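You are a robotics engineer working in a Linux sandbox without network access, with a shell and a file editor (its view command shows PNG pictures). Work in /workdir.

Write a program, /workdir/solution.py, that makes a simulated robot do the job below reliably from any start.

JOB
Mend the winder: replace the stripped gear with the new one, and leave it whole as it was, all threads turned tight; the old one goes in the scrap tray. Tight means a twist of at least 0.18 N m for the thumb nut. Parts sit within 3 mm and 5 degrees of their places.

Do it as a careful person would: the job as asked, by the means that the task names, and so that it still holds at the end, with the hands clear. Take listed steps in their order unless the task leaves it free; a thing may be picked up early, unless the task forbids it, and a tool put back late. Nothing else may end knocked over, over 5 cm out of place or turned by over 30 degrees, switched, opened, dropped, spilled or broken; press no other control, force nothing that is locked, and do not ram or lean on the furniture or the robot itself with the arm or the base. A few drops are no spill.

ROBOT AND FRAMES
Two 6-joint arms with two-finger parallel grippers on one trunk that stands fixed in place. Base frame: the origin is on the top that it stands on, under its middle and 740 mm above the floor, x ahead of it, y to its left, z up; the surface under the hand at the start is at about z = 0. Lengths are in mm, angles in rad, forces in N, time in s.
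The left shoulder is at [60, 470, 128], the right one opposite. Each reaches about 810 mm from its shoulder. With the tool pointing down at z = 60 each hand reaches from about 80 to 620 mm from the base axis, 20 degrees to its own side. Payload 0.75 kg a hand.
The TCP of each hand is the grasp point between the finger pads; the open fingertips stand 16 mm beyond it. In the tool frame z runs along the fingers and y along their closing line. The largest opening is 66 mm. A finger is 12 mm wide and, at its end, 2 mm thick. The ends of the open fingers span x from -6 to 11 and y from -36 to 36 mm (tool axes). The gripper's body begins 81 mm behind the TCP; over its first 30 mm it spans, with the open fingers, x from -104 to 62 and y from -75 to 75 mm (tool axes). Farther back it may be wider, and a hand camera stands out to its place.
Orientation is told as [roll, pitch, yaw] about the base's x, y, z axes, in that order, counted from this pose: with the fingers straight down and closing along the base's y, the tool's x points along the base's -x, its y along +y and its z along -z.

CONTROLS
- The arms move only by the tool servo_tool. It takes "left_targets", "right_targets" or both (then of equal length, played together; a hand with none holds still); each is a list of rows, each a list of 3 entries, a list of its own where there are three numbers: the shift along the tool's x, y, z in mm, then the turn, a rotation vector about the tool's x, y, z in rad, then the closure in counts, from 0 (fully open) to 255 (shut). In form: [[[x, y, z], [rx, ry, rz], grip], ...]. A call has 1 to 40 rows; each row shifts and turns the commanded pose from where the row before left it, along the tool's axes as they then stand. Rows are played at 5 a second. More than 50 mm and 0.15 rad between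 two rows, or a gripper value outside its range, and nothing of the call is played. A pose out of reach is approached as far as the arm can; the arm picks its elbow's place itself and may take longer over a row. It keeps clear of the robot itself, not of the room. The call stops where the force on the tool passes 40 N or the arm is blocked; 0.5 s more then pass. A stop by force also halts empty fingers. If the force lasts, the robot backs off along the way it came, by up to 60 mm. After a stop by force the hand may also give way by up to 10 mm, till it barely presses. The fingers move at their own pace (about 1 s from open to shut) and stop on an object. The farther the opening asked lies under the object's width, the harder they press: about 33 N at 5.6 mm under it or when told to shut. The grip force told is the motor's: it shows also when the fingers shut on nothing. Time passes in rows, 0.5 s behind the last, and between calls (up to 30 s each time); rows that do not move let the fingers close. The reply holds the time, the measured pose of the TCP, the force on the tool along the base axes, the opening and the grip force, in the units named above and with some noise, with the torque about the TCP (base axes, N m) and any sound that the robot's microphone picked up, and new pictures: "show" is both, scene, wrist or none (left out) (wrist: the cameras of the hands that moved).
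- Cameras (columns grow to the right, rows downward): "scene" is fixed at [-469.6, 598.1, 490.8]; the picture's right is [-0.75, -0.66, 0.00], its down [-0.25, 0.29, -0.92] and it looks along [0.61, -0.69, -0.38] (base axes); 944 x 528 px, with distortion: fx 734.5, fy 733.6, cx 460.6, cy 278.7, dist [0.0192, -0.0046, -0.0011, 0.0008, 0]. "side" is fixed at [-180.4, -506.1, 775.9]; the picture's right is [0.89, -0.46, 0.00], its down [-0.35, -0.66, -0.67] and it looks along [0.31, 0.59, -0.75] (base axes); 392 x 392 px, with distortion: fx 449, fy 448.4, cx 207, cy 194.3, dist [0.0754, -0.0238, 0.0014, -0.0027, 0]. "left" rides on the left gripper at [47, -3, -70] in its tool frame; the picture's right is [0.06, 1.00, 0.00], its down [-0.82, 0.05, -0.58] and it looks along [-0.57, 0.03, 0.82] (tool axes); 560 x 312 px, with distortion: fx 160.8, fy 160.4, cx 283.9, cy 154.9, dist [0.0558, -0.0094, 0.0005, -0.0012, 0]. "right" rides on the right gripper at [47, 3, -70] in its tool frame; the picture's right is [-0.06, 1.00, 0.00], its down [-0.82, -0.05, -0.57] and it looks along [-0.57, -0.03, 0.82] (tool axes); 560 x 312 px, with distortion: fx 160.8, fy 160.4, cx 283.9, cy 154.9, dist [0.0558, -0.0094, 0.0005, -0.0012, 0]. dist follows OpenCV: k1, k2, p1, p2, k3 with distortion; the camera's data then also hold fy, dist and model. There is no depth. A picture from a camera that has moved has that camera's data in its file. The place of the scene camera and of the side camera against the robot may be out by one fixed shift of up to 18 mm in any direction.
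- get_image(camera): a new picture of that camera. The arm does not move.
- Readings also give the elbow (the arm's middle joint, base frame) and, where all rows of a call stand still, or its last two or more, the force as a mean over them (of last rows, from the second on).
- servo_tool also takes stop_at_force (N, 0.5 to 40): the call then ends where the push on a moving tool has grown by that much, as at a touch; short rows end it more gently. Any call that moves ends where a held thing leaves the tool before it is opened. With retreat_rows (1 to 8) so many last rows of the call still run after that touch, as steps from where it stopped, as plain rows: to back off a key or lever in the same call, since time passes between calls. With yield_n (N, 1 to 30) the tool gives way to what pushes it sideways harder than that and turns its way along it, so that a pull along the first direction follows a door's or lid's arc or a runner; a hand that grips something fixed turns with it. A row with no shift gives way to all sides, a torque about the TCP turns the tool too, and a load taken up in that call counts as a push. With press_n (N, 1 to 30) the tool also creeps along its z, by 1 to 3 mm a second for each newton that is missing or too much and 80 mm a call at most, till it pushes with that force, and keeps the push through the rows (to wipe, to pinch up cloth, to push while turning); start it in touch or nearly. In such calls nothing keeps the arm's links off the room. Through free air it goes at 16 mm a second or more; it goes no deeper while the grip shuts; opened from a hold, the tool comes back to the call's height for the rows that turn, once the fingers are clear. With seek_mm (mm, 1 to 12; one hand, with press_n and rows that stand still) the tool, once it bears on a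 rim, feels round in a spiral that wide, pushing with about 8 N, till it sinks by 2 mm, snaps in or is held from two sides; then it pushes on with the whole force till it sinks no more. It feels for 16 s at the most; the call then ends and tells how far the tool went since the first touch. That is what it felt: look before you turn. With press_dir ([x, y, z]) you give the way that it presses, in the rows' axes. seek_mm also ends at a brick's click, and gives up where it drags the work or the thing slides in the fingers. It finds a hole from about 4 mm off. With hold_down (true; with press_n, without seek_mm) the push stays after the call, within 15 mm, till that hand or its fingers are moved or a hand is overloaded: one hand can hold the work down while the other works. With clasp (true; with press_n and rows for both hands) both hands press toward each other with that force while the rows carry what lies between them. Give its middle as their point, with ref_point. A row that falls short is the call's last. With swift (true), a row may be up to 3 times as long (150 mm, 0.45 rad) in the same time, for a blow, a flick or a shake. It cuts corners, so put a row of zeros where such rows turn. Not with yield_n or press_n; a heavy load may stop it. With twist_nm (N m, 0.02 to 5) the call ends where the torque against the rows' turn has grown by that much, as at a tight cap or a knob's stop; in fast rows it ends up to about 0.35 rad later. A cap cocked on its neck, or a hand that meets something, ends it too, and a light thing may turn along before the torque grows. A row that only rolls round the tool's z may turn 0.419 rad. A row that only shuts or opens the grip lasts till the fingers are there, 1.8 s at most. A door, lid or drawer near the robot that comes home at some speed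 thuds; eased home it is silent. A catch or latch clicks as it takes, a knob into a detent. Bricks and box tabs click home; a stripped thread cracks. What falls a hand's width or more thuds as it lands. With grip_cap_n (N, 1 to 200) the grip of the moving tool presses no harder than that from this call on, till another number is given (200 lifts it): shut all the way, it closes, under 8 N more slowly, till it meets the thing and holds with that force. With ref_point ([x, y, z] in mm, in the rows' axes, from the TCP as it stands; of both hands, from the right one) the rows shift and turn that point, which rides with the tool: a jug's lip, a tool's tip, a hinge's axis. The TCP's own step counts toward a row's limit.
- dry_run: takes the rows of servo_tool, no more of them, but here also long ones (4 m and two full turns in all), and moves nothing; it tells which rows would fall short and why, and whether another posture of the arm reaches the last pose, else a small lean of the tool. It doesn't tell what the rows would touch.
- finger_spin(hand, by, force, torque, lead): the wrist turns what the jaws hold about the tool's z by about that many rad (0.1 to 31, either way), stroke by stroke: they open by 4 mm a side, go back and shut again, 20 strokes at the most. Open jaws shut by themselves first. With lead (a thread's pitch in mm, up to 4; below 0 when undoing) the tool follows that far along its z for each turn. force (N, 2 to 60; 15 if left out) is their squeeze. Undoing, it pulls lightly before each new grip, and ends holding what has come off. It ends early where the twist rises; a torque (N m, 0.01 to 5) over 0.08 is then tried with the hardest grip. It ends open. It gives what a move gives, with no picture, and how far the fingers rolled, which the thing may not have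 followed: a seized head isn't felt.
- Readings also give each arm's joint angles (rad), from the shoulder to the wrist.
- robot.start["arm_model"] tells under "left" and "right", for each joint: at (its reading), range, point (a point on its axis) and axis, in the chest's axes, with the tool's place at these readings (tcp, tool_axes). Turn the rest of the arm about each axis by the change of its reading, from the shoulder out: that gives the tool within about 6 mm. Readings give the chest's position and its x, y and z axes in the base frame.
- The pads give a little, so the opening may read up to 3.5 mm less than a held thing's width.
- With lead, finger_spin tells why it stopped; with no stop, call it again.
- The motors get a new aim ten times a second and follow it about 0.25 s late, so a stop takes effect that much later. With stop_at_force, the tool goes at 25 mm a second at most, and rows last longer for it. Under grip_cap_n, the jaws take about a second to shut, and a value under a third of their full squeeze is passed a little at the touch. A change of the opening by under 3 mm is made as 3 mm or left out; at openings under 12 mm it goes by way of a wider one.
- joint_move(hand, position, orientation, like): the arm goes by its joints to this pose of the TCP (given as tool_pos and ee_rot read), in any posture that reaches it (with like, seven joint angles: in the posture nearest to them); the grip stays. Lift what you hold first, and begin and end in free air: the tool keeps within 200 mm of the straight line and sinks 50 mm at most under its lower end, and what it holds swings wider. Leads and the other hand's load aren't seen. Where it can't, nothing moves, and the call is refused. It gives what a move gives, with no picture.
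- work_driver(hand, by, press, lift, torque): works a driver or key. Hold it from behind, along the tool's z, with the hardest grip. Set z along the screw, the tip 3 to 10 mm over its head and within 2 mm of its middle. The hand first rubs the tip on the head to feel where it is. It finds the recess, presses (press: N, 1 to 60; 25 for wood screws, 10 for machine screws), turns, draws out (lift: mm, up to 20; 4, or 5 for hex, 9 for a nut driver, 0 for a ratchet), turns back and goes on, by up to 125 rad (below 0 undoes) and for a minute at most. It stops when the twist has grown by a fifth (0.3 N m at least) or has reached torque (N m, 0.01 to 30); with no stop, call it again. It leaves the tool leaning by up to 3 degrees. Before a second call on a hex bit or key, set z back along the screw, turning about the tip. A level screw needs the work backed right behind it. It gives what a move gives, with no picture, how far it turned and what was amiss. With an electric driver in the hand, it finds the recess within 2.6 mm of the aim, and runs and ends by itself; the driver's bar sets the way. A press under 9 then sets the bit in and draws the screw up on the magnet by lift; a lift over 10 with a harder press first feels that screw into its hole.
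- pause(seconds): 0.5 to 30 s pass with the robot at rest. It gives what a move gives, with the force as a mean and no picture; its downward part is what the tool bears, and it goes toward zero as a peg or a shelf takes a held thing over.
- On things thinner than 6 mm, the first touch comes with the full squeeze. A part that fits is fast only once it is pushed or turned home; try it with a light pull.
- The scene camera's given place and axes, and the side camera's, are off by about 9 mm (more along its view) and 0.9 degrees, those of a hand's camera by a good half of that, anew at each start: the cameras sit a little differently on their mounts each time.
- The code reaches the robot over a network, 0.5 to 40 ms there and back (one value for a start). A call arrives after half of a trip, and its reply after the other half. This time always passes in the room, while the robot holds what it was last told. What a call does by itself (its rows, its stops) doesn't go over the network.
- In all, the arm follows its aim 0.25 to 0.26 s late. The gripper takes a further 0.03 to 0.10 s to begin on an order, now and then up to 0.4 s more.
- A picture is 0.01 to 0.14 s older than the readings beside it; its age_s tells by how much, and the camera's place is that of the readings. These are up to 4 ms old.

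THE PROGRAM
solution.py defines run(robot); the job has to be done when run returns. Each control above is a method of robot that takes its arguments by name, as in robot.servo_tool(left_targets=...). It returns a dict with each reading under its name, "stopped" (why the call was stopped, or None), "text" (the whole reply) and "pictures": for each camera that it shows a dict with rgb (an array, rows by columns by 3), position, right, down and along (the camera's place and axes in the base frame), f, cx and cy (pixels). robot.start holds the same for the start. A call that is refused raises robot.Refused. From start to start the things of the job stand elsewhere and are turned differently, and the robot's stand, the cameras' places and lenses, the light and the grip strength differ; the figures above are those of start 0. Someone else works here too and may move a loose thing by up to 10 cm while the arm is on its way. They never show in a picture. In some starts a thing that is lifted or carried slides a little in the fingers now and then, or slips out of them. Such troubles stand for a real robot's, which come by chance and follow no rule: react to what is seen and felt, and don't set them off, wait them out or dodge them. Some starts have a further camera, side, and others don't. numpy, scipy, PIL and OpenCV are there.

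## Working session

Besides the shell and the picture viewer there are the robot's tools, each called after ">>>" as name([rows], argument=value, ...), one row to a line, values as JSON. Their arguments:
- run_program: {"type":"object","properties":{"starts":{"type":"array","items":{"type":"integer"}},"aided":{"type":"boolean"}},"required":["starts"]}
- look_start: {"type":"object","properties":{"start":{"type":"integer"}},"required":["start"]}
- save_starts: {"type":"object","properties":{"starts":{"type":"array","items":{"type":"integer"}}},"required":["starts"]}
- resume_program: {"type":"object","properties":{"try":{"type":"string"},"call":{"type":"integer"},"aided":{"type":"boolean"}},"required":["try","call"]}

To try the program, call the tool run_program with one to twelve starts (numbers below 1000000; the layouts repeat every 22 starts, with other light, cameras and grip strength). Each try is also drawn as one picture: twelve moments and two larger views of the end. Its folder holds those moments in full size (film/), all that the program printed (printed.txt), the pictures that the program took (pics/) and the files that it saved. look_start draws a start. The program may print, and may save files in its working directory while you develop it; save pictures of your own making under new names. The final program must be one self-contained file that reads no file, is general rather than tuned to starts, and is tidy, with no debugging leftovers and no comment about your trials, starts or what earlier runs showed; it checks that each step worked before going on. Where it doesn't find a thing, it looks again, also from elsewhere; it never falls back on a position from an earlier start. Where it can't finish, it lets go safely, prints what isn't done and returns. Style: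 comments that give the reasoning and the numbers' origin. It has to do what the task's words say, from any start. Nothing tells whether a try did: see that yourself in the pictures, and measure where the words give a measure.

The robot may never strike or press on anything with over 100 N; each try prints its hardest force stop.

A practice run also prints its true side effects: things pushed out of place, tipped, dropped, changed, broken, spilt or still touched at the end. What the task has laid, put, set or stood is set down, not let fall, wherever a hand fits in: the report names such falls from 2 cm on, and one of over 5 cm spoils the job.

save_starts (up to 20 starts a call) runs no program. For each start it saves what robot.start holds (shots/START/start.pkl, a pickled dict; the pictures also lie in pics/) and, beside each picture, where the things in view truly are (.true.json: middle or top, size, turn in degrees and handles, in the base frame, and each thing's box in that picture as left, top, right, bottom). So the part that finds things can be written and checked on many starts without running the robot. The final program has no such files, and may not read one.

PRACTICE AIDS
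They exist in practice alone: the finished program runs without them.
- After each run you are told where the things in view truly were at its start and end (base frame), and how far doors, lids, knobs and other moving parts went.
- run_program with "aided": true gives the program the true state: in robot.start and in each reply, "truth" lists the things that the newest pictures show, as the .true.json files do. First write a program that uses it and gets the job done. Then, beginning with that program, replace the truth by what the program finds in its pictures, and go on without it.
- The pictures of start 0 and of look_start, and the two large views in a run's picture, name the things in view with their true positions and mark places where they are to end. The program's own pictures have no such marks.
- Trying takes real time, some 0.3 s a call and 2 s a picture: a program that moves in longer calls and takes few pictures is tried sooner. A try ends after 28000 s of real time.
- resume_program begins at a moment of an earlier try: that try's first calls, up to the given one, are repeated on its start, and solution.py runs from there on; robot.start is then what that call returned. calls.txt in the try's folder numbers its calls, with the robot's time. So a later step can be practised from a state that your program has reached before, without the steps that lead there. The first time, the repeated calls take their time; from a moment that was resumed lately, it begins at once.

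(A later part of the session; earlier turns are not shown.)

```bash
cd /workdir; ls; wc -l src/*; cat tools/build.sh; cat src/0_head.py src/a_math.py src/b_shapes.py src/c_parts.py
```

```text
__pycache__
pics
runs
shots
solution.py
src
start0
tools
    9 src/0_head.py
  103 src/a_math.py
  195 src/b_shapes.py
  182 src/c_parts.py
  178 src/d_vision.py
  346 src/e_arm.py
  124 src/f_look.py
  141 src/g_scene.py
  128 src/h_plan.py
  271 src/i_job.py
  277 src/j_steps.py
 1954 total
#!/bin/sh
# build.sh [experiment]  -> solution.py
cd /workdir; cat src/*.py > solution.py
if [ -n "$1" ]; then cat tools/dev.py "$1" >> solution.py; fi
cp solution.py tools/sol.py; python3 -m py_compile solution.py
"""Replace the stripped gear of a yarn winder.

Cone, crank, thumb nut and cover come off and are laid aside, the old gear goes
into the scrap tray, and the new gear and the other parts go on in reverse order.

The arms are soft and their readings are off by degrees, so the hand cameras do
the measuring: each picture is matched against a model of the winder, which tells
where the hand truly is, and then against the part that is wanted or held.
"""
import itertools
from functools import partial

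import cv2
import numpy as np
from scipy.spatial.transform import Rotation

# ---------------------------------------------------------------- poses

DOWN = np.diag([-1.0, 1.0, -1.0])  # tool axes with the fingers straight down at yaw 0


def rotation(vector):
    return cv2.Rodrigues(np.array(vector, float))[0]


def rotvec(matrix):
    return Rotation.from_matrix(matrix).as_rotvec()


def pose(position=(0, 0, 0), axes=None):
    m = np.eye(4)
    m[:3, 3] = position
    if axes is not None:
        m[:3, :3] = axes
    return m


def inverse(m):
    return pose(-m[:3, :3].T @ m[:3, 3], m[:3, :3].T)


def apply(m, points):
    return np.asarray(points, float) @ m[:3, :3].T + m[:3, 3]


def twist(x):
    """The pose for a shift x[:3] and a turn x[3:]."""
    return pose(x[:3], rotation(x[3:]))


def untwist(m):
    return np.r_[m[:3, 3], rotvec(m[:3, :3])]


def upright(x, y, z, yaw=0.0):
    return pose((x, y, z), rotation((0, 0, yaw)))


def hand_at(x, y, z, yaw=0.0):
    return upright(x, y, z, yaw) @ pose(axes=DOWN)


def raised(m, dz):
    return pose((0, 0, dz)) @ m


def yaw_of(m):
    """Heading of a pose's y axis, which is the closing line of a hand."""
    return np.arctan2(-m[0, 1], m[1, 1])


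def tilt_of(m):
    return np.arccos(np.clip(m[2, 2], -1, 1))


def wrap(angle, period=2 * np.pi):
    return (angle + period / 2) % period - period / 2


def spread(*deviations):
    """A covariance from standard deviations."""
    return np.diag(np.hstack(deviations).astype(float) ** 2)


def carried(changes, m):
    """From small shifts and turns of a pose (rows, in its own axes), those of pose @ m."""
    return np.c_[changes[:, :3] + np.cross(changes[:, 3:], m[:3, 3]), changes[:, 3:]] @ np.kron(np.eye(2), m[:3, :3])


def unit(v):
    return v / (np.linalg.norm(v, axis=-1, keepdims=True) + 1e-12)


def ramp(value, low, high):
    return np.clip((value - low) / (high - low), 0, 1)


def apart(a, b):
    """Distance between two poses as seen from above."""
    return np.hypot(*(a[:2, 3] - b[:2, 3]))


def alike(a, b, shift, turn):
    change = untwist(inverse(a) @ b)
    return np.linalg.norm(change[:3]) < shift and np.linalg.norm(change[3:]) < turn


def backed(hand, distance):
    """A hand's pose drawn back along its fingers."""
    return hand @ pose((0, 0, -distance))


# ---------------------------------------------------------------- solids
# A solid tells which of its edges can be seen from an eye point (as points,
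# tangents and the number of faces seen there), which lines of sight it blocks,
# and how far points are from it. Its cloud is a set of points on its surface.

SPACING = 14  # of a cloud; close enough that no rod fits through with the clearance kept


def _ray_ends(eye, points):
    """Lines of sight, and the share of each that ends just short of its point."""
    d = points - eye
    d = np.where(np.abs(d) < 1e-9, 1e-9, d)
    return d, 1 - 0.8 / np.linalg.norm(d, axis=1)


def _outside(excess):
    """Signed distance, from how far a point lies beyond each pair of faces."""
    return np.linalg.norm(np.maximum(excess, 0), axis=-1) + np.minimum(excess.max(-1), 0)


def _spaced(low, high):
    return np.linspace(low, high, int((high - low) / SPACING) + 2)


class Hull:
    """The convex solid normals . p <= offsets. It only ever blocks the view."""

    colour = None

    def __init__(self, normals, offsets):
        scale = np.linalg.norm(normals, axis=1)
        self.normals = np.array(normals) / scale[:, None]
        self.offsets = np.array(offsets) / scale

    def edges(self, eye):
        return []

    def blocks(self, eye, points, margin):
        d, end = _ray_ends(eye, points)
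        slope = d @ self.normals.T
        slope = np.where(np.abs(slope) < 1e-9, 1e-9, slope)
        t = (self.offsets + margin - self.normals @ eye) / slope
        enter = np.where(slope < 0, t, 0).max(1)
        return enter < np.minimum(np.where(slope > 0, t, 1).min(1), end)


class Box(Hull):
    def __init__(self, x, y, z, colour=None):
        self.lo, self.hi = np.array([x, y, z], float).T
        self.colour, self.top = colour, self.hi[2]
        super().__init__(np.vstack([np.eye(3), -np.eye(3)]), np.r_[self.hi, -self.lo])

    def edges(self, eye):
        found = []
        for a in range(3):
            b, c = (a + 1) % 3, (a + 2) % 3
            n = int(np.clip((self.hi[a] - self.lo[a]) / 4, 1, 40))
            for sb, sc in ((0, 0), (0, 1), (1, 0), (1, 1)):
                p = np.zeros((n, 3))
                p[:, a] = np.linspace(self.lo[a], self.hi[a], n + 2)[1:-1]
                p[:, b], p[:, c] = (self.lo, self.hi)[sb][b], (self.lo, self.hi)[sc][c]
                faces = sum((eye[k] - p[0, k]) * (2 * s - 1) > 0 for k, s in ((b, sb), (c, sc)))
                if faces:
                    found.append((p, np.tile(np.eye(3)[a], (n, 1)), np.full(n, faces)))
        return found

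    def moved(self, shift):
        return Box(*np.c_[self.lo + shift, self.hi + shift], self.colour)

    def distance(self, points):
        return _outside(np.maximum(self.lo - points, points - self.hi))

    def cloud(self):
        grid = np.stack(np.meshgrid(*map(_spaced, self.lo, self.hi)), -1).reshape(-1, 3)
        return grid[self.distance(grid) > -0.01]


class Round:
    """A cylinder or cone along z, of radius r[0] at z[0] and r[1] at z[1]."""

    def __init__(self, r, z, colour=None, at=(0, 0), rims=(True, True), sides=True):
        self.r, self.z = np.broadcast_to(np.array(r, float), 2), np.array(z, float)
        self.centre = np.array([at[0], at[1], 0.0])
        self.colour, self.top, self.rims, self.sides = colour, z[1], rims, sides
        self.flare = (self.r[1] - self.r[0]) / (self.z[1] - self.z[0])

    def edges(self, eye):
        found = []
        for r, z, sign, drawn in zip(self.r, self.z, (-1, 1), self.rims):
            if drawn:
                out, along = ring(int(np.clip(3 * r, 14, 48)))
                p = self.centre + r * out + [0, 0, z]
                faces = (((eye - p) * (out - [0, 0, self.flare])).sum(1) > 0) + int((eye[2] - z) * sign > 0)
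                found.append((p[faces > 0], along[faces > 0], faces[faces > 0]))
        e = eye - self.centre
        cos = (self.r[0] + self.flare * (e[2] - self.z[0])) / (np.hypot(e[0], e[1]) + 1e-9)
        n = int(np.clip((self.z[1] - self.z[0]) / 3, 0, 14))
        if self.sides and abs(cos) < 0.9 and n:
            for sign in (-1, 1):
                a = np.arctan2(e[1], e[0]) + sign * np.arccos(cos)
                ends = self.centre + np.c_[self.r * np.cos(a), self.r * np.sin(a), self.z]
                p = np.linspace(ends[0], ends[1], n + 2)[1:-1]
                found.append((p, np.tile(unit(ends[1] - ends[0]), (n, 1)), np.ones(n)))
        return found

    def blocks(self, eye, points, margin):
        d, end = _ray_ends(eye, points)
        t = (self.z[:, None] + [[-margin], [margin]] - eye[2]) / d[:, 2]
        t0, t1 = np.maximum(t.min(0), 0), np.minimum(t.max(0), end)
        e = (eye - self.centre)[:2]
        r0, dr = self.r[0] + margin + self.flare * (eye[2] - self.z[0]), self.flare * d[:, 2]
        a, b, c = (d[:, :2] ** 2).sum(1) - dr ** 2, d[:, :2] @ e - r0 * dr, e @ e - r0 ** 2
        t = np.array([t0, t1, np.clip(-b / np.where(np.abs(a) < 1e-9, 1e-9, a), t0, t1)])
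        return (t0 < t1) & ((a * t * t + 2 * b * t + c).min(0) < 0)

    def moved(self, shift):
        return Round(self.r, self.z + shift[2], self.colour, self.centre[:2] + shift[:2])

    def distance(self, points):
        p = points - self.centre
        radial = np.hypot(p[..., 0], p[..., 1]) - np.interp(p[..., 2], self.z, self.r)
        return _outside(np.stack([radial, np.abs(p[..., 2] - self.z.mean()) - np.ptp(self.z) / 2], -1))

    def cloud(self):
        return np.vstack([self.centre + np.interp(z, self.z, self.r) * ring(12)[0] + [0, 0, z]
                          for z in _spaced(*self.z)])


class Teeth(Round):
    """The disc of a gear with 20 teeth of module 2.5, and a gap on its x axis."""

    PITCH = 2 * np.pi / 20

    def __init__(self, z, colour):
        super().__init__(24.5, z, colour)  # about half of the ring of teeth is filled

    def edges(self, eye):
        z = self.z[int(eye[2] > self.z.mean())]
        out, along = ring(40)
        points, tangents = [22 * out[::2]], [along[::2]]
        for side in (-1, 1):
            for r, half_width, taper in ((23.8, 2.15, 0.15), (26, 1.5, 0.4)):
                points.append(r * out[1::2] + side * half_width * along[1::2])
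                tangents.append(unit(out[1::2] - side * taper * along[1::2]))
        return [(np.vstack(points) + [0, 0, z], np.vstack(tangents), np.ones(100))]


class Mouth(Round):
    """The rim of a hole in a face that looks up."""

    def __init__(self, r, z, at=(0, 0)):
        super().__init__(r, (z - 0.1, z), at=at, rims=(False, True), sides=False)

    def edges(self, eye):
        return [(p, t, np.ones(len(p))) for p, t, _ in super().edges(eye) if eye[2] > self.z[1]]


class Bore(Mouth):
    """The mouth of a hollow shaft. From straight above, the bright pin inside is the clearer edge."""

    def edges(self, eye):
        out, along = ring(16)
        pin = 3 * out + [0, 0, PIN_TOP]
        pin += (eye - self.centre - pin) * (self.top - PIN_TOP) / max(eye[2] - PIN_TOP, 1)  # as it shows in the mouth
        seen = np.hypot(pin[:, 0], pin[:, 1]) < self.r[1] - 0.3
        return [(self.centre + pin[seen], along[seen], np.ones(seen.sum()))] if seen.any() else super().edges(eye)


def ring(n):
    """Outward and tangent directions at n points round the z axis."""
    a = np.arange(n) * 2 * np.pi / n
    return np.c_[np.cos(a), np.sin(a), 0 * a], np.c_[-np.sin(a), np.cos(a), 0 * a]


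def hidden(camera, points, bodies, margin):
    """Which points lie behind one of the bodies, each given as (solids, pose)."""
    mask = np.zeros(len(points), bool)
    for solids, where in bodies:
        back = inverse(where)
        eye, local = apply(back, camera[:3, 3]), apply(back, points)
        for solid in solids:
            mask |= solid.blocks(eye, local, margin)
    return mask


def clearance(points, bodies):
    """The distance from each point to the nearest of the bodies."""
    nearest = np.full(points.shape[:-1], np.inf)
    for solids, where in bodies:
        local = apply(inverse(where), points)
        for solid in solids:
            nearest = np.minimum(nearest, solid.distance(local))
    return nearest


# ---------------------------------------------------------------- the things
# Sizes are in mm, measured in the hand camera's pictures. The world frame stands
# on the table under the winder's stud, with y towards the crank.

DRIVE_AT, SPINDLE_AT, GUIDE_AT = (0, 60), (0, -45), (28.5, -108)
PLATE_TOP, PIN_TOP, STUD_TOP, DRIVE_TOP, SPINDLE_TOP = 16, 58, 68, 76, 70
TRAY_FLOOR = 4
THREAD_PITCH = 1.25


class Thing:
    """Something on the table. `pose` is None while its place is not known.

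    `solids` is what the camera sees, `bulk` what the hand must keep away from.
    The first solid has the colour by which the thing is looked for. `rests` are
    the ways it can lie on a level floor, and it looks alike after a turn by `period`.
    """

    def __init__(self, name, solids, bulk=None, period=2 * np.pi):
        self.name, self.solids, self.period = name, solids, period
        self.bulk = bulk or [solid for solid in solids if solid.colour]
        self.colour = solids[0].colour
        self.cloud = np.vstack([solid.cloud() for solid in solids if solid.colour])
        self.middle = np.vstack([solid.cloud() for solid in solids if solid.colour == self.colour]).mean(0)
        self.radius = np.linalg.norm(self.cloud - self.middle, axis=1).max()
        self.rests = [np.eye(4)]
        self.pose = self.last_seen = None
        self.landmark = False  # whether it is known well enough to tell where a camera is

    def lying(self, turn):
        """Its pose on the floor when turned by this rotation vector."""
        axes = rotation(turn)
        return pose((0, 0, -(self.cloud @ axes.T)[:, 2].min()), axes)

    def turned_like(self, where, other):
        """The pose that looks just like `where` and is turned most nearly like `other`."""
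        turn = yaw_of(inverse(where) @ other)
        return where @ upright(0, 0, 0, turn - (wrap(turn, self.period) if self.period else 0))


class Part(Thing):
    """A part of the winder. Its frame lies at its foot, on the axis by which it is fitted.

    Its foot is free of the shafts above the height `free`, and its bore meets them at
    `entry`. It is gripped where it is `width` thick, the fingertips `tips` above its foot.
    """

    def __init__(self, name, solids, home, free, width, tips, period=2 * np.pi):
        super().__init__(name, solids, period=period)
        self.home, self.width, self.tips = home, width, tips
        self.free = self.entry = free
        self.opening, self.offset = width + 16, 2  # the middle of the pads is 2 mm off the TCP
        self.hub_top = max(solid.top for solid in solids if isinstance(solid, Round) and not solid.centre.any())
        self.grip_yaws = np.radians(np.arange(-180, 180, 15))
        self.loyalty = np.inf if period > Teeth.PITCH else 0  # how much merit it is worth to keep its turn
        self.proud = 3  # how far above its place it may be seen when it has been put on
        self.snapped = False  # whether it has been heard to snap home since it was last lifted

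    def grips(self):
        """Poses of the hand in the part's frame."""
        return [hand_at(0, 0, self.tips + 16, yaw) @ pose((-self.offset, 0, 0)) for yaw in self.grip_yaws]

    def on_shaft(self, where):
        return apart(where, self.home) < 4 and where[2, 3] < self.entry + 2 and tilt_of(where) < 0.2


def make_frame():
    """The winder without its loose parts: plate, shafts, stud and yarn guide."""
    plate = Box((-57.5, 57.5), (-124.5, 124.5), (0, 14.5), "wood")  # its outline lies under a chamfer
    axles = [Round(6.85, (27, DRIVE_TOP), at=DRIVE_AT, rims=(False, True)),
             Round(6.85, (27, SPINDLE_TOP), at=SPINDLE_AT, rims=(False, True)),
             Round(4, (27, PIN_TOP), rims=(False, False)), Round(3, (PIN_TOP, STUD_TOP), rims=(False, True))]
    bores = [Bore(4, DRIVE_TOP, DRIVE_AT), Bore(4, SPINDLE_TOP, SPINDLE_AT)]
    gears = [Round(36, (PLATE_TOP, 27), at=DRIVE_AT), Round(21, (PLATE_TOP, 27), at=SPINDLE_AT)]
    guide = Round(8, (PLATE_TOP, 142), at=GUIDE_AT)  # as thick as the eye on its top
    board = Box((-57.5, 57.5), (-124.5, 124.5), (0, PLATE_TOP))
    return Thing("winder", [plate] + axles + bores, [board, guide] + axles + gears)


def make_cone():
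    solids = [Round((18, 15.2), (15.3, 77.4), "white", rims=(True, False)), Round((15.2, 13.1), (77.4, 81.1), "white"),
              Round(27.1, (12.3, 15.3), "white"), Round(13.3, (0, 12.3), "white")]
    cone = Part("yarn cone", solids, upright(*SPINDLE_AT, 58), SPINDLE_TOP, 31.5, 54, period=0)
    cone.opening, cone.loyalty, cone.proud = 52, 8, 5  # white on white, its height is seen least well
    return cone


def make_crank():
    knob = partial(Round, colour="wood", at=(0, 45))
    solids = [Round(11.8, (0, 19.1), "black"), Box((-6.6, 6.6), (9.8, 51), (13.3, 19.1), "black"),
              knob((5, 8.45), (19.1, 23.5), rims=(True, False)), knob((8.45, 9.5), (23.5, 42)),
              knob((9.5, 6), (42, 47.5), rims=(False, True))]
    crank = Part("crank", solids, upright(*DRIVE_AT, 64), DRIVE_TOP, 23.8, 4.5)
    crank.grip_yaws = np.radians([-105, -90, -75, 75, 90, 105])  # across its arm
    crank.rests = [crank.lying((-0.3, 0, 0))]  # it cannot stand on its hub, but leans on its arm
    return crank


def make_nut():
    solids = [Round(13.1, (0, 11.8), "yellow"), Mouth(4.1, 11.8)]
    nut = Part("thumb nut", solids, upright(0, 0, 58.4), STUD_TOP, 26.4, 3.5, period=0)
    nut.opening, nut.offset = 40, 0  # it has to lie on the axis of the wrist
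    return nut


def make_cover():
    solids = [Box((-43.95, 43.95), (-74, 104), (0, 27.2), "teal"), Round(13.3, (27.2, 42.1), "teal"),
              Mouth(4.2, 42.1), Mouth(8.3, 27.2, DRIVE_AT), Mouth(8.3, 27.2, SPINDLE_AT)]
    cover = Part("cover", solids, upright(0, 0, 16.3), DRIVE_TOP, 26.6, 30.5)
    cover.entry = DRIVE_TOP - 23  # it is hollow up to its lid
    return cover


def make_gear(name, colour):
    solids = [Teeth((0, 9), colour), Round(11, (9, 21.5), colour), Mouth(4.2, 21.5)]
    return Part(name, solids, upright(0, 0, 18), STUD_TOP, 22, 12.5, period=Teeth.PITCH)


def make_tray():
    walls = [Box((s * 48.5 - 1.5, s * 48.5 + 1.5), (-60, 60), (0, 22)) for s in (-1, 1)]
    walls += [Box((-50, 50), (s * 58.5 - 1.5, s * 58.5 + 1.5), (0, 22)) for s in (-1, 1)]
    floor = Box((-50, 50), (-60, 60), (0, TRAY_FLOOR))
    return Thing("scrap tray", [Box((-49, 49), (-59, 59), (0, 22), "red")], walls + [floor], np.pi)


def make_leaflet():
    """An A3 sheet on a stand, known by its picture of the winder. Its x runs up the sheet."""
    solids = [Box((24, 76), (-145, -40), (0.1, 0.2), "teal"), Box((16, 85), (-175, -27), (0, 0.1), "wood"),
              Box((0, 297), (-210, 210), (-2, 0))]
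    leaflet = Thing("leaflet", solids, [Box((0, 297), (-210, 210), (-110, 0))])
    leaflet.rests = [pose(axes=rotation((0, -np.radians(62), 0)))]
    return leaflet


def robot_bodies(base):
    """The trunk with its leaning pole, and the arms' feet with the margin that the robot keeps from them."""
    feet = [Round(55, (0, 50)), Round(45, (50, 120))]
    for y in (-470, 470):
        feet += [Round(105, (0, 20), at=(60, y)), Round(95, (20, 250), at=(60, y))]
    pole = pose((0, 0, 100), rotation((0, -0.38, 0)))
    return [(feet, base), ([Round(25, (0, 500))], base @ pole)]


def finger_solids(width):
    """The fingers and their knuckles in the tool frame, at this opening."""
    solids = []
    for s in (-1, 1):
        inner, far = ([0, -s, -0.1], -width / 2 - 1.6), ([-1, 0, 0.363], 6.7)
        finger = [inner, far, ([0, s, 0.44], width / 2 + 8.9), ([1, 0, 0.197], 12.2), ([0, 0, 1], 16)]
        knuckle = [inner, far, ([1, 0, 0], 16), ([0, 0, 1], -18)]
        solids += [Hull(*zip(*finger)), Hull(*zip(*knuckle))]
    return solids


def finger_edges(width):
    """Points and tangents, in the tool frame, on each finger's back, both sides of its pad, and its end."""
    points, tangents = [], []
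    for s in (-1, 1):
        half = s * width / 2
        for tip, way, lengths in (((9, half + 1.87 * s, 16), (0.197, 0.44 * s, -1), np.linspace(2, 34, 12)),
                                  ((-0.9, half, 16), (-0.363, 0.1 * s, -1), np.linspace(2, 50, 14)),
                                  ((8.7, half + 0.35 * s, 16), (-0.36, 0.097 * s, -1), np.linspace(16, 50, 10)),
                                  ((0, half, 16), (1, 0, 0), np.linspace(1, 6, 3))):
            points.append(tip + np.outer(lengths, way))
            tangents.append(np.tile(way, (len(lengths), 1)))
    return np.vstack(points), np.vstack(tangents)


def finger_cloud(width):
    """Points on the fingers in the tool frame. They widen from the tip as in finger_edges."""
    points = []
    for up in (0, 6, 14, 24, 36, 50, 65, 81):
        inner, outer = width / 2 + 0.1 * up, width / 2 + min(2 + 0.44 * up, 33)
        for x in np.linspace(min(-6, -0.9 - 0.363 * up), 9 + 0.197 * up, 2 + up // 20):
            points += [(x, s * y, 16 - up) for s in (-1, 1) for y in (inner, outer)]
    return np.array(points)


# Within the bounds that the robot's description gives, the gripper is a cross: the rail of
# the fingers and a camera on either side of it. The wrist stands above them.
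HAND_CLOUD = np.vstack([Box((-30, 30), (-75, 75), (-116, -81)).cloud(), Box((30, 64), (-16, 16), (-104, -64)).cloud(),
                        Box((-104, -30), (-28, 28), (-160, -105)).cloud(), Round(48, (-230, -125)).cloud()])
```

```bash
cd /workdir; cat src/d_vision.py src/e_arm.py
```

```text
# ---------------------------------------------------------------- pictures

GOOD_MATCH, SURE_MATCH = 0.5, 0.72  # shares of an outline that lie on edges; chance gives about a quarter


class Shot:
    """One picture with its lens. `camera` is the camera's pose in the world."""

    def __init__(self, picture):
        self.image = picture["rgb"].astype(np.float32)
        self.size = np.array(self.image.shape[1::-1])
        self.focal = np.array([picture["f"], picture.get("fy", picture["f"])], float)
        self.centre = np.array([picture["cx"], picture["cy"]], float)
        self.dist = np.array(picture.get("dist", np.zeros(5)), float)
        axes = np.stack([picture["right"], picture["down"], picture["along"]], 1)
        self.told = pose(picture["position"], Rotation.from_matrix(axes).as_matrix())
        self.camera = self.told
        self.fixed = False  # whether the winder's outline has confirmed the camera's pose

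    def project(self, points):
        """Pixels of points in the camera's frame; far outside for those out of view."""
        z = points[..., 2]
        x, y = points[..., 0] / np.maximum(z, 1e-3), points[..., 1] / np.maximum(z, 1e-3)
        r = np.minimum(x * x + y * y, 5.0)
        k1, k2, p1, p2, k3 = self.dist
        g = 1 + r * (k1 + r * (k2 + r * k3))
        bent = np.stack([x * g + 2 * p1 * x * y + p2 * (r + 2 * x * x),
                         y * g + p1 * (r + 2 * y * y) + 2 * p2 * x * y], -1)
        return np.where((z > 5)[..., None], np.clip(bent * self.focal + self.centre, -1e4, 1e4), -1e4)

    def pixels(self, points):
        return self.project(apply(inverse(self.camera), points))

    def rays(self):
        """The direction in the world of each pixel's line of sight."""
        uv = np.stack(np.meshgrid(*map(np.arange, self.size)), -1).astype(float)
        flat = cv2.undistortPoints(((uv - self.centre) / self.focal).reshape(-1, 1, 2), np.eye(3), self.dist)
        return unit(np.dstack([flat.reshape(uv.shape), np.ones(uv.shape[:2])])) @ self.camera[:3, :3].T

    def on_plane(self, rays, height):
        """Where lines of sight come down to this height."""
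        eye = self.camera[:3, 3]
        return eye + rays * ((height - eye[2]) / np.minimum(rays[..., 2:], -1e-3))

    def inside(self, uv, border=3):
        return ((uv > border) & (uv < self.size - 1 - border)).all(-1)

    def shows(self, points, blockers):
        return self.inside(self.pixels(points)) & ~hidden(self.camera, points, blockers, 0)

    def sample(self, uv, layer=None):
        layer = self.image if layer is None else layer
        uv = np.asarray(uv, np.float32)
        flat = uv.reshape(-1, 2)
        flat = np.vstack([flat, np.zeros((-len(flat) % 512 + 512, 2), np.float32)]).reshape(-1, 512, 2)
        values = cv2.remap(layer, flat, None, cv2.INTER_LINEAR, borderMode=cv2.BORDER_REPLICATE)
        return values.reshape((-1,) + layer.shape[2:])[:uv.size // 2].reshape(uv.shape[:-1] + layer.shape[2:])

    def normals(self, seen_from, points, tangents):
        """Pixels of edge points and the directions across the edges there."""
        uv = self.project(apply(seen_from, points))
        along = unit(self.project(apply(seen_from, points + 0.1 * tangents)) - uv)
        return uv, np.c_[-along[:, 1], along[:, 0]]

    def find_edges(self, uv, across, reach):
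        """Offset and strength of the best colour step within `reach` pixels of each point."""
        s = np.arange(-reach - 1, reach + 1.01, 0.25)
        line = uv[:, None] + s[None, :, None] * across[:, None]
        along = np.c_[-across[:, 1], across[:, 0]][:, None]
        profile = sum(self.sample(line + k * along) for k in (-0.8, 0, 0.8)) / 3
        step = np.linalg.norm(profile[:, 5:] - profile[:, :-5], axis=2)
        s = (s[5:] + s[:-5]) / 2
        peak = (step[:, 1:-1] >= step[:, :-2]) & (step[:, 1:-1] > step[:, 2:])
        merit = np.sqrt(step[:, 1:-1]) * peak * np.exp(-0.5 * (s[1:-1] / reach) ** 2)
        i, k = merit.argmax(1) + 1, np.arange(len(uv))
        a, b, c = step[k, i - 1], step[k, i], step[k, i + 1]
        offset = s[i] + 0.25 * np.clip(0.5 * (a - c) / np.minimum(a - 2 * b + c, -1e-6), -1, 1)
        return offset, b * (merit.max(1) > 0)


def outline(shot, bodies, blockers):
    """The edges of the bodies that show in the shot: world points, tangents, weights."""
    points, tangents, faces = [np.zeros((0, 3))], [np.zeros((0, 3))], [[]]
    for solids, where in bodies:
        eye = apply(inverse(where), shot.camera[:3, 3])
        for solid in solids:
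            for p, t, f in solid.edges(eye):
                points.append(apply(where, p))
                tangents.append(t @ where[:3, :3].T)
                faces.append(f)
    points, tangents, faces = np.vstack(points), np.vstack(tangents), np.concatenate(faces)
    keep = shot.inside(shot.pixels(points))
    keep[keep] = ~(hidden(shot.camera, points[keep], bodies, -0.1)
                   | hidden(shot.camera, points[keep], blockers, 1.5))
    # A crease between two faces of one colour is fainter than a silhouette.
    return points[keep], tangents[keep], np.where(faces[keep] == 1, 1.0, 0.3)


class Fit:
    """A pose found in a picture, its covariance, and the share of the outline that matched."""

    def __init__(self, where, covariance, match, count):
        self.pose, self.covariance, self.match, self.count = where, covariance, match, count


def best_of(fits):
    return max(fits, key=lambda fit: fit.match, default=None)


def likely_shifts(shot, points, tangents, bounds, steps):
    """Of a grid of shifts, the few that lay an outline best on the picture's edges, as poses."""
    logs = np.log(cv2.GaussianBlur(shot.image, (0, 0), 1.5) + 10)
    across = shot.normals(inverse(shot.camera), points, tangents)[1]
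    shifts = np.stack(np.meshgrid(*[np.arange(-b, b + 0.1, s) for b, s in zip(bounds, steps)]), -1).reshape(-1, 3)
    uv = shot.pixels(points + shifts[:, None])
    contrast = np.abs(shot.sample(uv + 2 * across, logs) - shot.sample(uv - 2 * across, logs)).max(2)
    merits = np.minimum(contrast, 0.3).sum(1)  # many edges count for more than a few strong ones
    for _ in range(6):
        shift = shifts[merits.argmax()]
        merits[np.linalg.norm((shifts - shift) / steps, axis=1) < 3] = 0
        yield pose(shift)


def align(shot, edges_at, start, prior, covariance, reaches):
    """Move a pose until its outline lies on the picture's edges.

    edges_at(pose) gives the outline in the world. The pose is held near `prior`
    by `covariance`, which is told in the pose's own axes.
    """
    where, stiffness = start, np.linalg.inv(covariance)
    information, to_camera = stiffness, inverse(shot.camera)
    match, count = 0.0, 0
    for reach in reaches:
        points, tangents, weights = edges_at(where)
        if len(points) < 20:
            return Fit(prior, covariance, 0.0, 0)
        uv, across = shot.normals(to_camera, points, tangents)
        offset, strength = shot.find_edges(uv, across, reach)
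        goal, local = uv + offset[:, None] * across, apply(inverse(where), points)
        trust = weights * np.clip((strength - 4) / 20, 0, 1)  # grain makes steps of about 4 grey levels
        for _ in range(3):
            def miss(m):
                return ((shot.project(apply(to_camera @ m, local)) - goal) * across).sum(1)
            r = miss(where)
            slope = np.stack([(miss(where @ twist(d)) - r) / d.sum()
                              for d in np.diag([1e-2] * 3 + [1e-4] * 3)], 1)
            # Neighbouring points err alike, so each counts as good to only 0.6 pixel.
            w = trust / (1 + (r / (0.4 * reach)) ** 2) ** 2 / 0.6 ** 2
            information = stiffness + slope.T @ (slope * w[:, None])
            pull = slope.T @ (w * r) + stiffness @ untwist(inverse(prior) @ where)
            where = where @ twist(-np.linalg.solve(information, pull))
        count = len(points)
        match = (weights * (strength > 6) * (np.abs(miss(where)) < 0.8)).sum() / weights.sum()
    return Fit(where, np.linalg.inv(information), match, count)


def align_thing(shot, thing, start, freedom, blockers):
    """Align a thing's outline. `freedom` lists the shifts and turns by which it may well be off.

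    Edges draw the outline only over a few pixels, so a poor match is tried again from these.
    """
    def fit_from(where):
        return align(shot, lambda m: outline(shot, [(thing.solids, m)], blockers),
                     where, where, freedom.T @ freedom, (4, 2.5, 1.5, 1.5))

    steps = [sign * step for step in freedom for sign in (-1.2, 1.2)
             if np.linalg.norm(apply(twist(step), thing.cloud) - thing.cloud, axis=1).max() > 2]
    best = fit_from(start)
    for _ in range(3):
        if best.match > SURE_MATCH:
            break
        fit, start = max(((fit_from(start @ twist(step)), start @ twist(step)) for step in steps),
                         key=lambda pair: pair[0].match)
        if fit.match > best.match + 0.06:  # among many tries, one is a little better by chance
            best = fit
        elif best.match > GOOD_MATCH:
            break
    return best
# ---------------------------------------------------------------- arms

LEVERS = np.array([1, 1, 1, 100, 100, 100.0])  # makes turns comparable with shifts, in mm
STILL = [[0, 0, 0], [0, 0, 0]]


class Mishap(Exception):
    """Something did not go as planned; the step can be tried again."""


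class Failure(Exception):
    """The job cannot be finished."""


class Chain:
    """Kinematics of one arm in the base frame, from the robot's own arm model."""

    JOINTS = [0, 1, 3, 4, 5, 6]  # the third joint of the model is a dummy

    def __init__(self, start, side):
        model = start["arm_model"][side]
        chest = pose(start["chest position"], np.array(start["chest axes"]).T)
        self.at = np.array(model["at"])[self.JOINTS]
        self.limits = np.array(model["range"])[self.JOINTS]
        self.axes = unit(np.array(model["axis"])[self.JOINTS]) @ chest[:3, :3].T
        self.points = apply(chest, np.array(model["point"])[self.JOINTS])
        axes = Rotation.from_matrix(np.array(model["tool_axes"]).T).as_matrix()
        self.tool = chest @ pose(model["tcp"], axes)
        self.shoulder = self.points[1]
        self.roll_sign = -np.sign(self.axes[0, 2])  # the hand's yaw is this times (last - first joint)

    def forward(self, q):
        """The tool's pose and its Jacobian (shift and turn per joint, base axes)."""
        m, axes, points = np.eye(4), [], []
        for axis, point, angle in zip(self.axes, self.points, q - self.at):
            axes.append(m[:3, :3] @ axis)
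            points.append(apply(m, point))
            r = rotation(axis * angle)
            m = m @ pose(point - r @ point, r)
        tool, axes = m @ self.tool, np.array(axes)
        return tool, np.vstack([np.cross(axes, tool[:3, 3] - np.array(points)).T, axes.T])

    def solve(self, goal, q):
        """Joint angles near q that give the pose, or None."""
        for _ in range(25):
            tool, jacobian = self.forward(q)
            error = np.r_[goal[:3, 3] - tool[:3, 3], rotvec(goal[:3, :3] @ tool[:3, :3].T)]
            if np.abs(error * LEVERS).max() < 0.01:
                return q
            step = np.linalg.lstsq(jacobian, error, rcond=None)[0]
            q = q + step * min(1.0, 0.4 / np.abs(step).max())
        return None

    def usual(self, goal):
        """A first guess for a pose: the arm turned towards it, the elbow up."""
        x, y = goal[:2, 3] - self.shoulder[:2]
        swing = -self.roll_sign * np.arctan2(y, x)
        return np.array([swing, 0.4, 1.5, 0, 1.3, wrap(swing + self.roll_sign * yaw_of(goal))])


class Arm:
    """One arm, moved in the world frame by where its fingers truly are.

    The motors' readings are off by a few degrees. A Kalman filter, fed by every
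    picture of the winder, keeps these errors in `state`: joint offsets, sag of
    shoulder and elbow, the base's place in the world, the fingers' place on the
    wrist, and a small rest that holds only nearby.
    """

    OFFSETS, SAG, BASE, TOOL, REST = slice(0, 6), slice(6, 8), slice(8, 11), slice(11, 17), slice(17, 23)
    FIRST_DOUBT = spread([0.015, 0.02, 0.02, 0.05, 0.04, 0.05], [0.02] * 2, [30, 30, 0.1],
                         [0.8] * 3, [0.004] * 3, [0.5] * 3, [0.002] * 3)
    REST_SPREAD = spread([0.5] * 3, [0.002] * 3)
    ROLL_LIMIT = 2.75  # of the last joint, well inside its range
    STIFFNESS = np.array([80, 220, 270, 22, 60, 10])  # of the joints, roughly, in N m a rad
    CONTACT = 14  # N; friction alone reads as 4 to 7 N on the way down and 8 to 12 N on the way up
    JERK = np.array([1.0, 1.5, 1.5, 1.2, 1.2, 1.5]) / 1000  # scatter of where each joint stops, rad

    def __init__(self, robot, side):
        self.robot, self.side = robot, side
        self.chain = Chain(robot.start, side)
        self.base = np.eye(4)  # first guess of the base frame's pose in the world
        self.state = np.zeros(23)
        self.doubt = self.FIRST_DOUBT
        # Friction holds a joint this far from its aim after a move down or up; refined as it moves.
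        self.band = np.array([[-4, 4], [-24, 5], [-12, 8], [-3, 3], [-7, 7], [-6, 5]]) / 1000
        self.grip, self.sounds = 0, []
        self.held = self.grasp = None  # the part in the fingers, and its pose in the tool frame
        self.read(robot.start)
        self.aim, self.fixed_at = self.reading, self.q
        self.lens = Shot(robot.start["pictures"][side])
        self.mount = find_mount(self.lens, inverse(self.reading) @ self.lens.told, self.width)

    def read(self, reply):
        side = self.side
        self.reply = reply
        turn = Rotation.from_euler("xyz", reply[side + "_ee_rot"]).as_matrix()
        self.reading = pose(reply[side + "_tool_pos"], turn @ DOWN)
        joints = np.array(reply[side + "_joint angles"])[Chain.JOINTS]
        solved = self.chain.solve(self.reading, joints)  # the pose is told more finely than the joints
        self.q = joints if solved is None else solved
        self.width = reply[side + "_gripper_width"]
        self.force = np.array(reply[side + "_ft_force"])
        self.torque = np.array(reply[side + "_ft_torque"])
        if reply.get("heard"):
            self.sounds.append(reply["heard"])

    def picture(self):
        """The hand camera's picture: that of the last move if it brought one."""
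        pictures = self.reply.pop("pictures", None) or self.robot.get_image(camera=self.side)["pictures"]
        return Shot(pictures[self.side])

    # ------------------------------------------------------------ where the hand is

    def _bend(self, q, state):
        """True less read joint angles. Sag grows with the hand's lever about the joint."""
        bend = state[self.OFFSETS].copy()
        bend[1:3] += state[self.SAG] * self.chain.forward(q)[1][2, 1:3] / 400
        return bend

    def ends(self, state):
        """The base frame in the world, and the fingers in the wrist's tool frame."""
        x, y, yaw = state[self.BASE]
        return upright(x, y, 0, yaw) @ self.base, twist(state[self.TOOL] + state[self.REST])

    def hand(self, q=None, state=None):
        q, state = self.q if q is None else q, self.state if state is None else state
        base, tool = self.ends(state)
        return base @ self.chain.forward(q + self._bend(q, state))[0] @ tool

    def load(self):
        """The pose of the held part."""
        return self.hand() @ self.grasp

    def joints_for(self, goal, near=None):
        """The readings at which the hand truly has this pose, or None."""
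        base, tool = self.ends(self.state)
        goal = inverse(base) @ goal @ inverse(tool)
        q = self.chain.solve(goal, self.chain.usual(goal) if near is None else near + self._bend(near, self.state))
        if q is None:
            return None
        q = q - self._bend(q - self._bend(q, self.state), self.state)
        return q if near is not None else np.r_[q[:5], wrap(q[5])]

    def reaches(self, goal, elbow=0.65):
        """Whether the pose is within the joints' ranges with the elbow still bent this much."""
        q = self.joints_for(goal)
        low, high = self.chain.limits.T
        return q is not None and q[2] > elbow and bool(((q > low + 0.05) & (q < high - 0.05)).all())

    def predict(self):
        """The camera's pose, its covariance, and its change with the state (camera axes)."""
        moved = untwist(inverse(self.hand(self.fixed_at)) @ self.hand()) * LEVERS
        keep = np.ones(23)
        keep[self.REST] = np.exp(-np.linalg.norm(moved) / 150 - 0.03)
        self.state, self.fixed_at = self.state * keep, self.q
        self.doubt = self.doubt * np.outer(keep, keep)
        self.doubt[self.REST, self.REST] += (1 - keep[-1] ** 2) * self.REST_SPREAD
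        camera = self.hand() @ self.mount
        slope = np.stack([untwist(inverse(camera) @ self.hand(state=self.state + d) @ self.mount) / 1e-5
                          for d in 1e-5 * np.eye(23)], 1)
        return camera, slope @ self.doubt @ slope.T, slope

    def correct(self, shift, before, after, slope):
        """Take in that the camera's pose moved by `shift` and its covariance shrank."""
        gain = self.doubt @ slope.T @ np.linalg.inv(before)
        self.state = self.state + gain @ shift
        self.doubt = self.doubt - gain @ (before - after) @ gain.T

    # ------------------------------------------------------------ moving

    def holds(self):
        """The pads give by up to 3.5 mm, and a part may sit off their middle."""
        return self.held is not None and self.width > self.held.width - 7

    def send(self, steps, show=False, may_stop=False, **options):
        """Play rows of shift and turn. Tells whether they all ran."""
        for first in range(0, len(steps), 40):
            rows = [step + [self.grip] for step in steps[first:first + 40]]
            last = first + 40 >= len(steps)
            self.read(self.robot.servo_tool(**{self.side + "_targets": rows}, **options,
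                                            show="wrist" if show and last else "none"))
            stopped = self.reply["stopped"]
            if stopped:
                self.aim = self.reading  # as the robot has it after any stop
            if self.held and not self.holds():
                raise Mishap(f"the {self.held.name} slipped out of the fingers")
            if stopped and not may_stop:
                raise Mishap(stopped)
            if stopped:
                return False
        return True

    def sync(self):
        """Make the robot aim at where the hand is. After a stop, its aim is known only roughly."""
        self.read(self.robot.joint_move(hand=self.side, position=self.reply[self.side + "_tool_pos"],
                                        orientation=self.reply[self.side + "_ee_rot"],
                                        like=self.reply[self.side + "_joint angles"]))
        self.aim = self.reading

    def play(self, aims, rest=1, **options):
        """Aim the motors at these joint angles, one set a row, then wait for `rest` rows."""
        steps = []
        for q in aims:
            goal = self.chain.forward(q)[0]
            change = untwist(inverse(self.aim) @ goal)
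            parts = int(max(np.linalg.norm(change[:3]) / 48, np.linalg.norm(change[3:]) / 0.148)) + 1
            for left in range(parts, 0, -1):
                step = untwist(inverse(self.aim) @ goal) / left
                steps.append([step[:3].tolist(), step[3:].tolist()])
                self.aim = self.aim @ twist(step)
        return self.send(steps + [STILL] * rest, **options)

    def line(self, start, goal, step):
        """Poses along a straight line, easing in and out, turning the way that the wrist allows."""
        ends = [self.joints_for(m) for m in (start, goal)]
        if any(q is None for q in ends):
            raise Mishap("a pose is out of reach")
        allowed = self.chain.roll_sign * ((ends[1] - ends[0]) @ [-1, 0, 0, 0, 0, 1])
        swing = allowed + wrap(yaw_of(goal) - yaw_of(start) - allowed)
        shift = goal[:3, 3] - start[:3, 3]
        lean = rotvec(start[:3, :3].T @ rotation((0, 0, -swing)) @ goal[:3, :3])
        n = int(max(np.linalg.norm(shift) / step, np.hypot(swing, np.linalg.norm(lean)) / 0.12)) + 1
        pace = np.minimum(1, 0.5 + 0.5 * np.minimum(np.arange(n + 1), np.arange(n + 1)[::-1]))
        return [pose(start[:3, 3] + shift * f, rotation((0, 0, swing * f)) @ start[:3, :3] @ rotation(lean * f))
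                for f in np.cumsum(pace)[int(n == 1):] / pace.sum()]

    def follow(self, track, learn=True, **options):
        """Run the joints along the track, each aimed ahead by what its friction holds back."""
        steps = np.diff(track, axis=0)
        way = np.sign(steps) * (np.abs(steps) * len(steps) > 0.001)
        middle, half = self.band.mean(1), np.diff(self.band, axis=1)[:, 0] / 2
        aims = np.vstack([track[0] + middle + 0.7 * half * way[0], track[1:] + middle + half * way])
        done = self.play(aims, **options)
        misses = track[-1] - self.q
        if done and learn and abs(self.force[2]) < self.CONTACT and np.abs(misses).max() < 0.03:
            for j in np.flatnonzero(way[-1]):
                side, miss = int(way[-1, j] > 0), np.clip(misses[j], -0.015, 0.015)
                self.band[j, side] += 0.5 * miss
                self.band[j, 1 - side] += 0.15 * miss
                self.band[j] = np.sort(self.band[j])
        return done

    def move(self, *goals, step=30, **options):
        """Go through the poses in straight lines, `step` mm a row."""
        here, track = self.hand(), [self.q]
        for goal in goals:
            for between in self.line(here, goal, step):
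                track.append(self.joints_for(between, track[-1]))
                if track[-1] is None:
                    raise Mishap("a pose is out of reach")
            here = goal
        return self.follow(np.array(track), **options)

    def settle(self, goal, within, tip=(0, 0, 0), tries=5):
        """Nudge the hand until the point `tip` (tool frame) is where `goal` has it.

        `within` bounds the miss sideways, in height and in angle. Small misses are
        left to the light joints, as the shoulder jerks by millimetres when it starts.
        Returns the last miss as a share of these bounds.
        """
        scale = np.repeat(within, (2, 1, 3))

        def miss(q):
            hand = self.hand(q)
            return np.r_[apply(goal, tip) - apply(hand, tip), rotvec(goal[:3, :3] @ hand[:3, :3].T)] / scale

        for left in range(tries, -1, -1):
            error = miss(self.q)
            worst = max(np.hypot(*error[:2]), abs(error[2]), np.linalg.norm(error[3:]))
            if worst < 1 or not left or (self.force[2] > self.CONTACT and error[2] < -1):
                return worst
            slope = np.stack([(error - miss(self.q + d)) / 1e-4 for d in 1e-4 * np.eye(6)], 1)
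            choices = []
            for use in map(np.array, itertools.product((True, False), repeat=6)):
                if use.any():
                    change = np.zeros(6)
                    change[use] = np.linalg.lstsq(slope[:, use], error, rcond=None)[0]
                    scatter = ((slope * self.JERK)[:, use] ** 2).sum()
                    choices.append((((error - slope @ change) ** 2).sum() + scatter, change))
            self.follow(np.array([self.q, self.q + min(choices, key=lambda c: c[0])[1]]), rest=0)

    def relax(self):
        """Stop pressing: aim each joint at the middle of its friction."""
        self.play([self.q + self.band.mean(1)], rest=0)

    def roll(self, angle, step=0.3, **options):
        """Turn the last joint alone; counter-clockwise from above if the angle is positive."""
        rows = int(abs(angle) / step) + 1
        self.aim = self.aim @ upright(0, 0, 0, -angle)
        return self.send([[[0, 0, 0], [0, 0, -angle / rows]]] * rows, **options)

    def roll_left(self, way, q=None):
        """The angle by which the hand can still turn counter-clockwise (way 1) or clockwise (way -1)."""
        return way * self.ROLL_LIMIT - self.chain.roll_sign * (self.q if q is None else q)[5]

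    def swung(self, q, height):
        """The joint angles at which the shoulder alone has raised the hand by this height."""
        return q + np.eye(6)[1] * height / self.chain.forward(q)[1][2, 1]

    def dip(self, depth):
        """Lower the hand by the shoulder alone. The other joints stay put, so it keeps its aim."""
        self.follow(np.linspace(self.q, self.swung(self.q, -depth), 4), learn=False)

    def touch(self, depth):
        """Feel downwards until the hand bears on something, by this depth at most.

        In free air the hand trails by some mm. Against something fixed, each step adds 4 to 15 N.
        """
        limit, start = np.clip(self.force[2] + 5, 11, self.CONTACT), self.hand()[2, 3]
        for gone in np.arange(2.5, depth + 2.5, 2.5):
            down = self.hand()[2, :3] * -2.5
            self.aim = self.aim @ pose(down)
            self.send([[down.tolist(), [0, 0, 0]]])
            if self.force[2] > limit or start - self.hand()[2, 3] < gone - 9:
                break

    def bear_down(self, force):
        """Push with about this force, or pull if it is negative, the arm being one lever about the shoulder.

        The other joints stay locked by their friction. If they all had to move, as for a
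        straight line, the friction of a stretched arm would take up most of the 40 N limit.
        """
        torques = -force * self.chain.forward(self.q)[1][2] / 1000
        slack = self.band.mean(1)
        slack[1] = self.band[1, int(torques[1] > 0)]
        self.play([self.q + slack + torques / self.STIFFNESS], rest=0)

    def strained(self):
        """Whether one more step of force would run into the robot's stop at 40 N."""
        return np.linalg.norm(self.force) > 36

    def seek(self):
        """Let the robot feel round for the bore."""
        self.send([STILL] * 3, may_stop=True, press_n=8, seek_mm=4)
        self.sync()

    def open(self, width):
        """Set the opening in mm; the fingers go there with the next move."""
        self.grip = int(np.clip(round(255 * (1 - width / 66)), 0, 255))

    def move_fingers(self, width, **options):
        self.open(width)
        self.send([STILL], **options)
```

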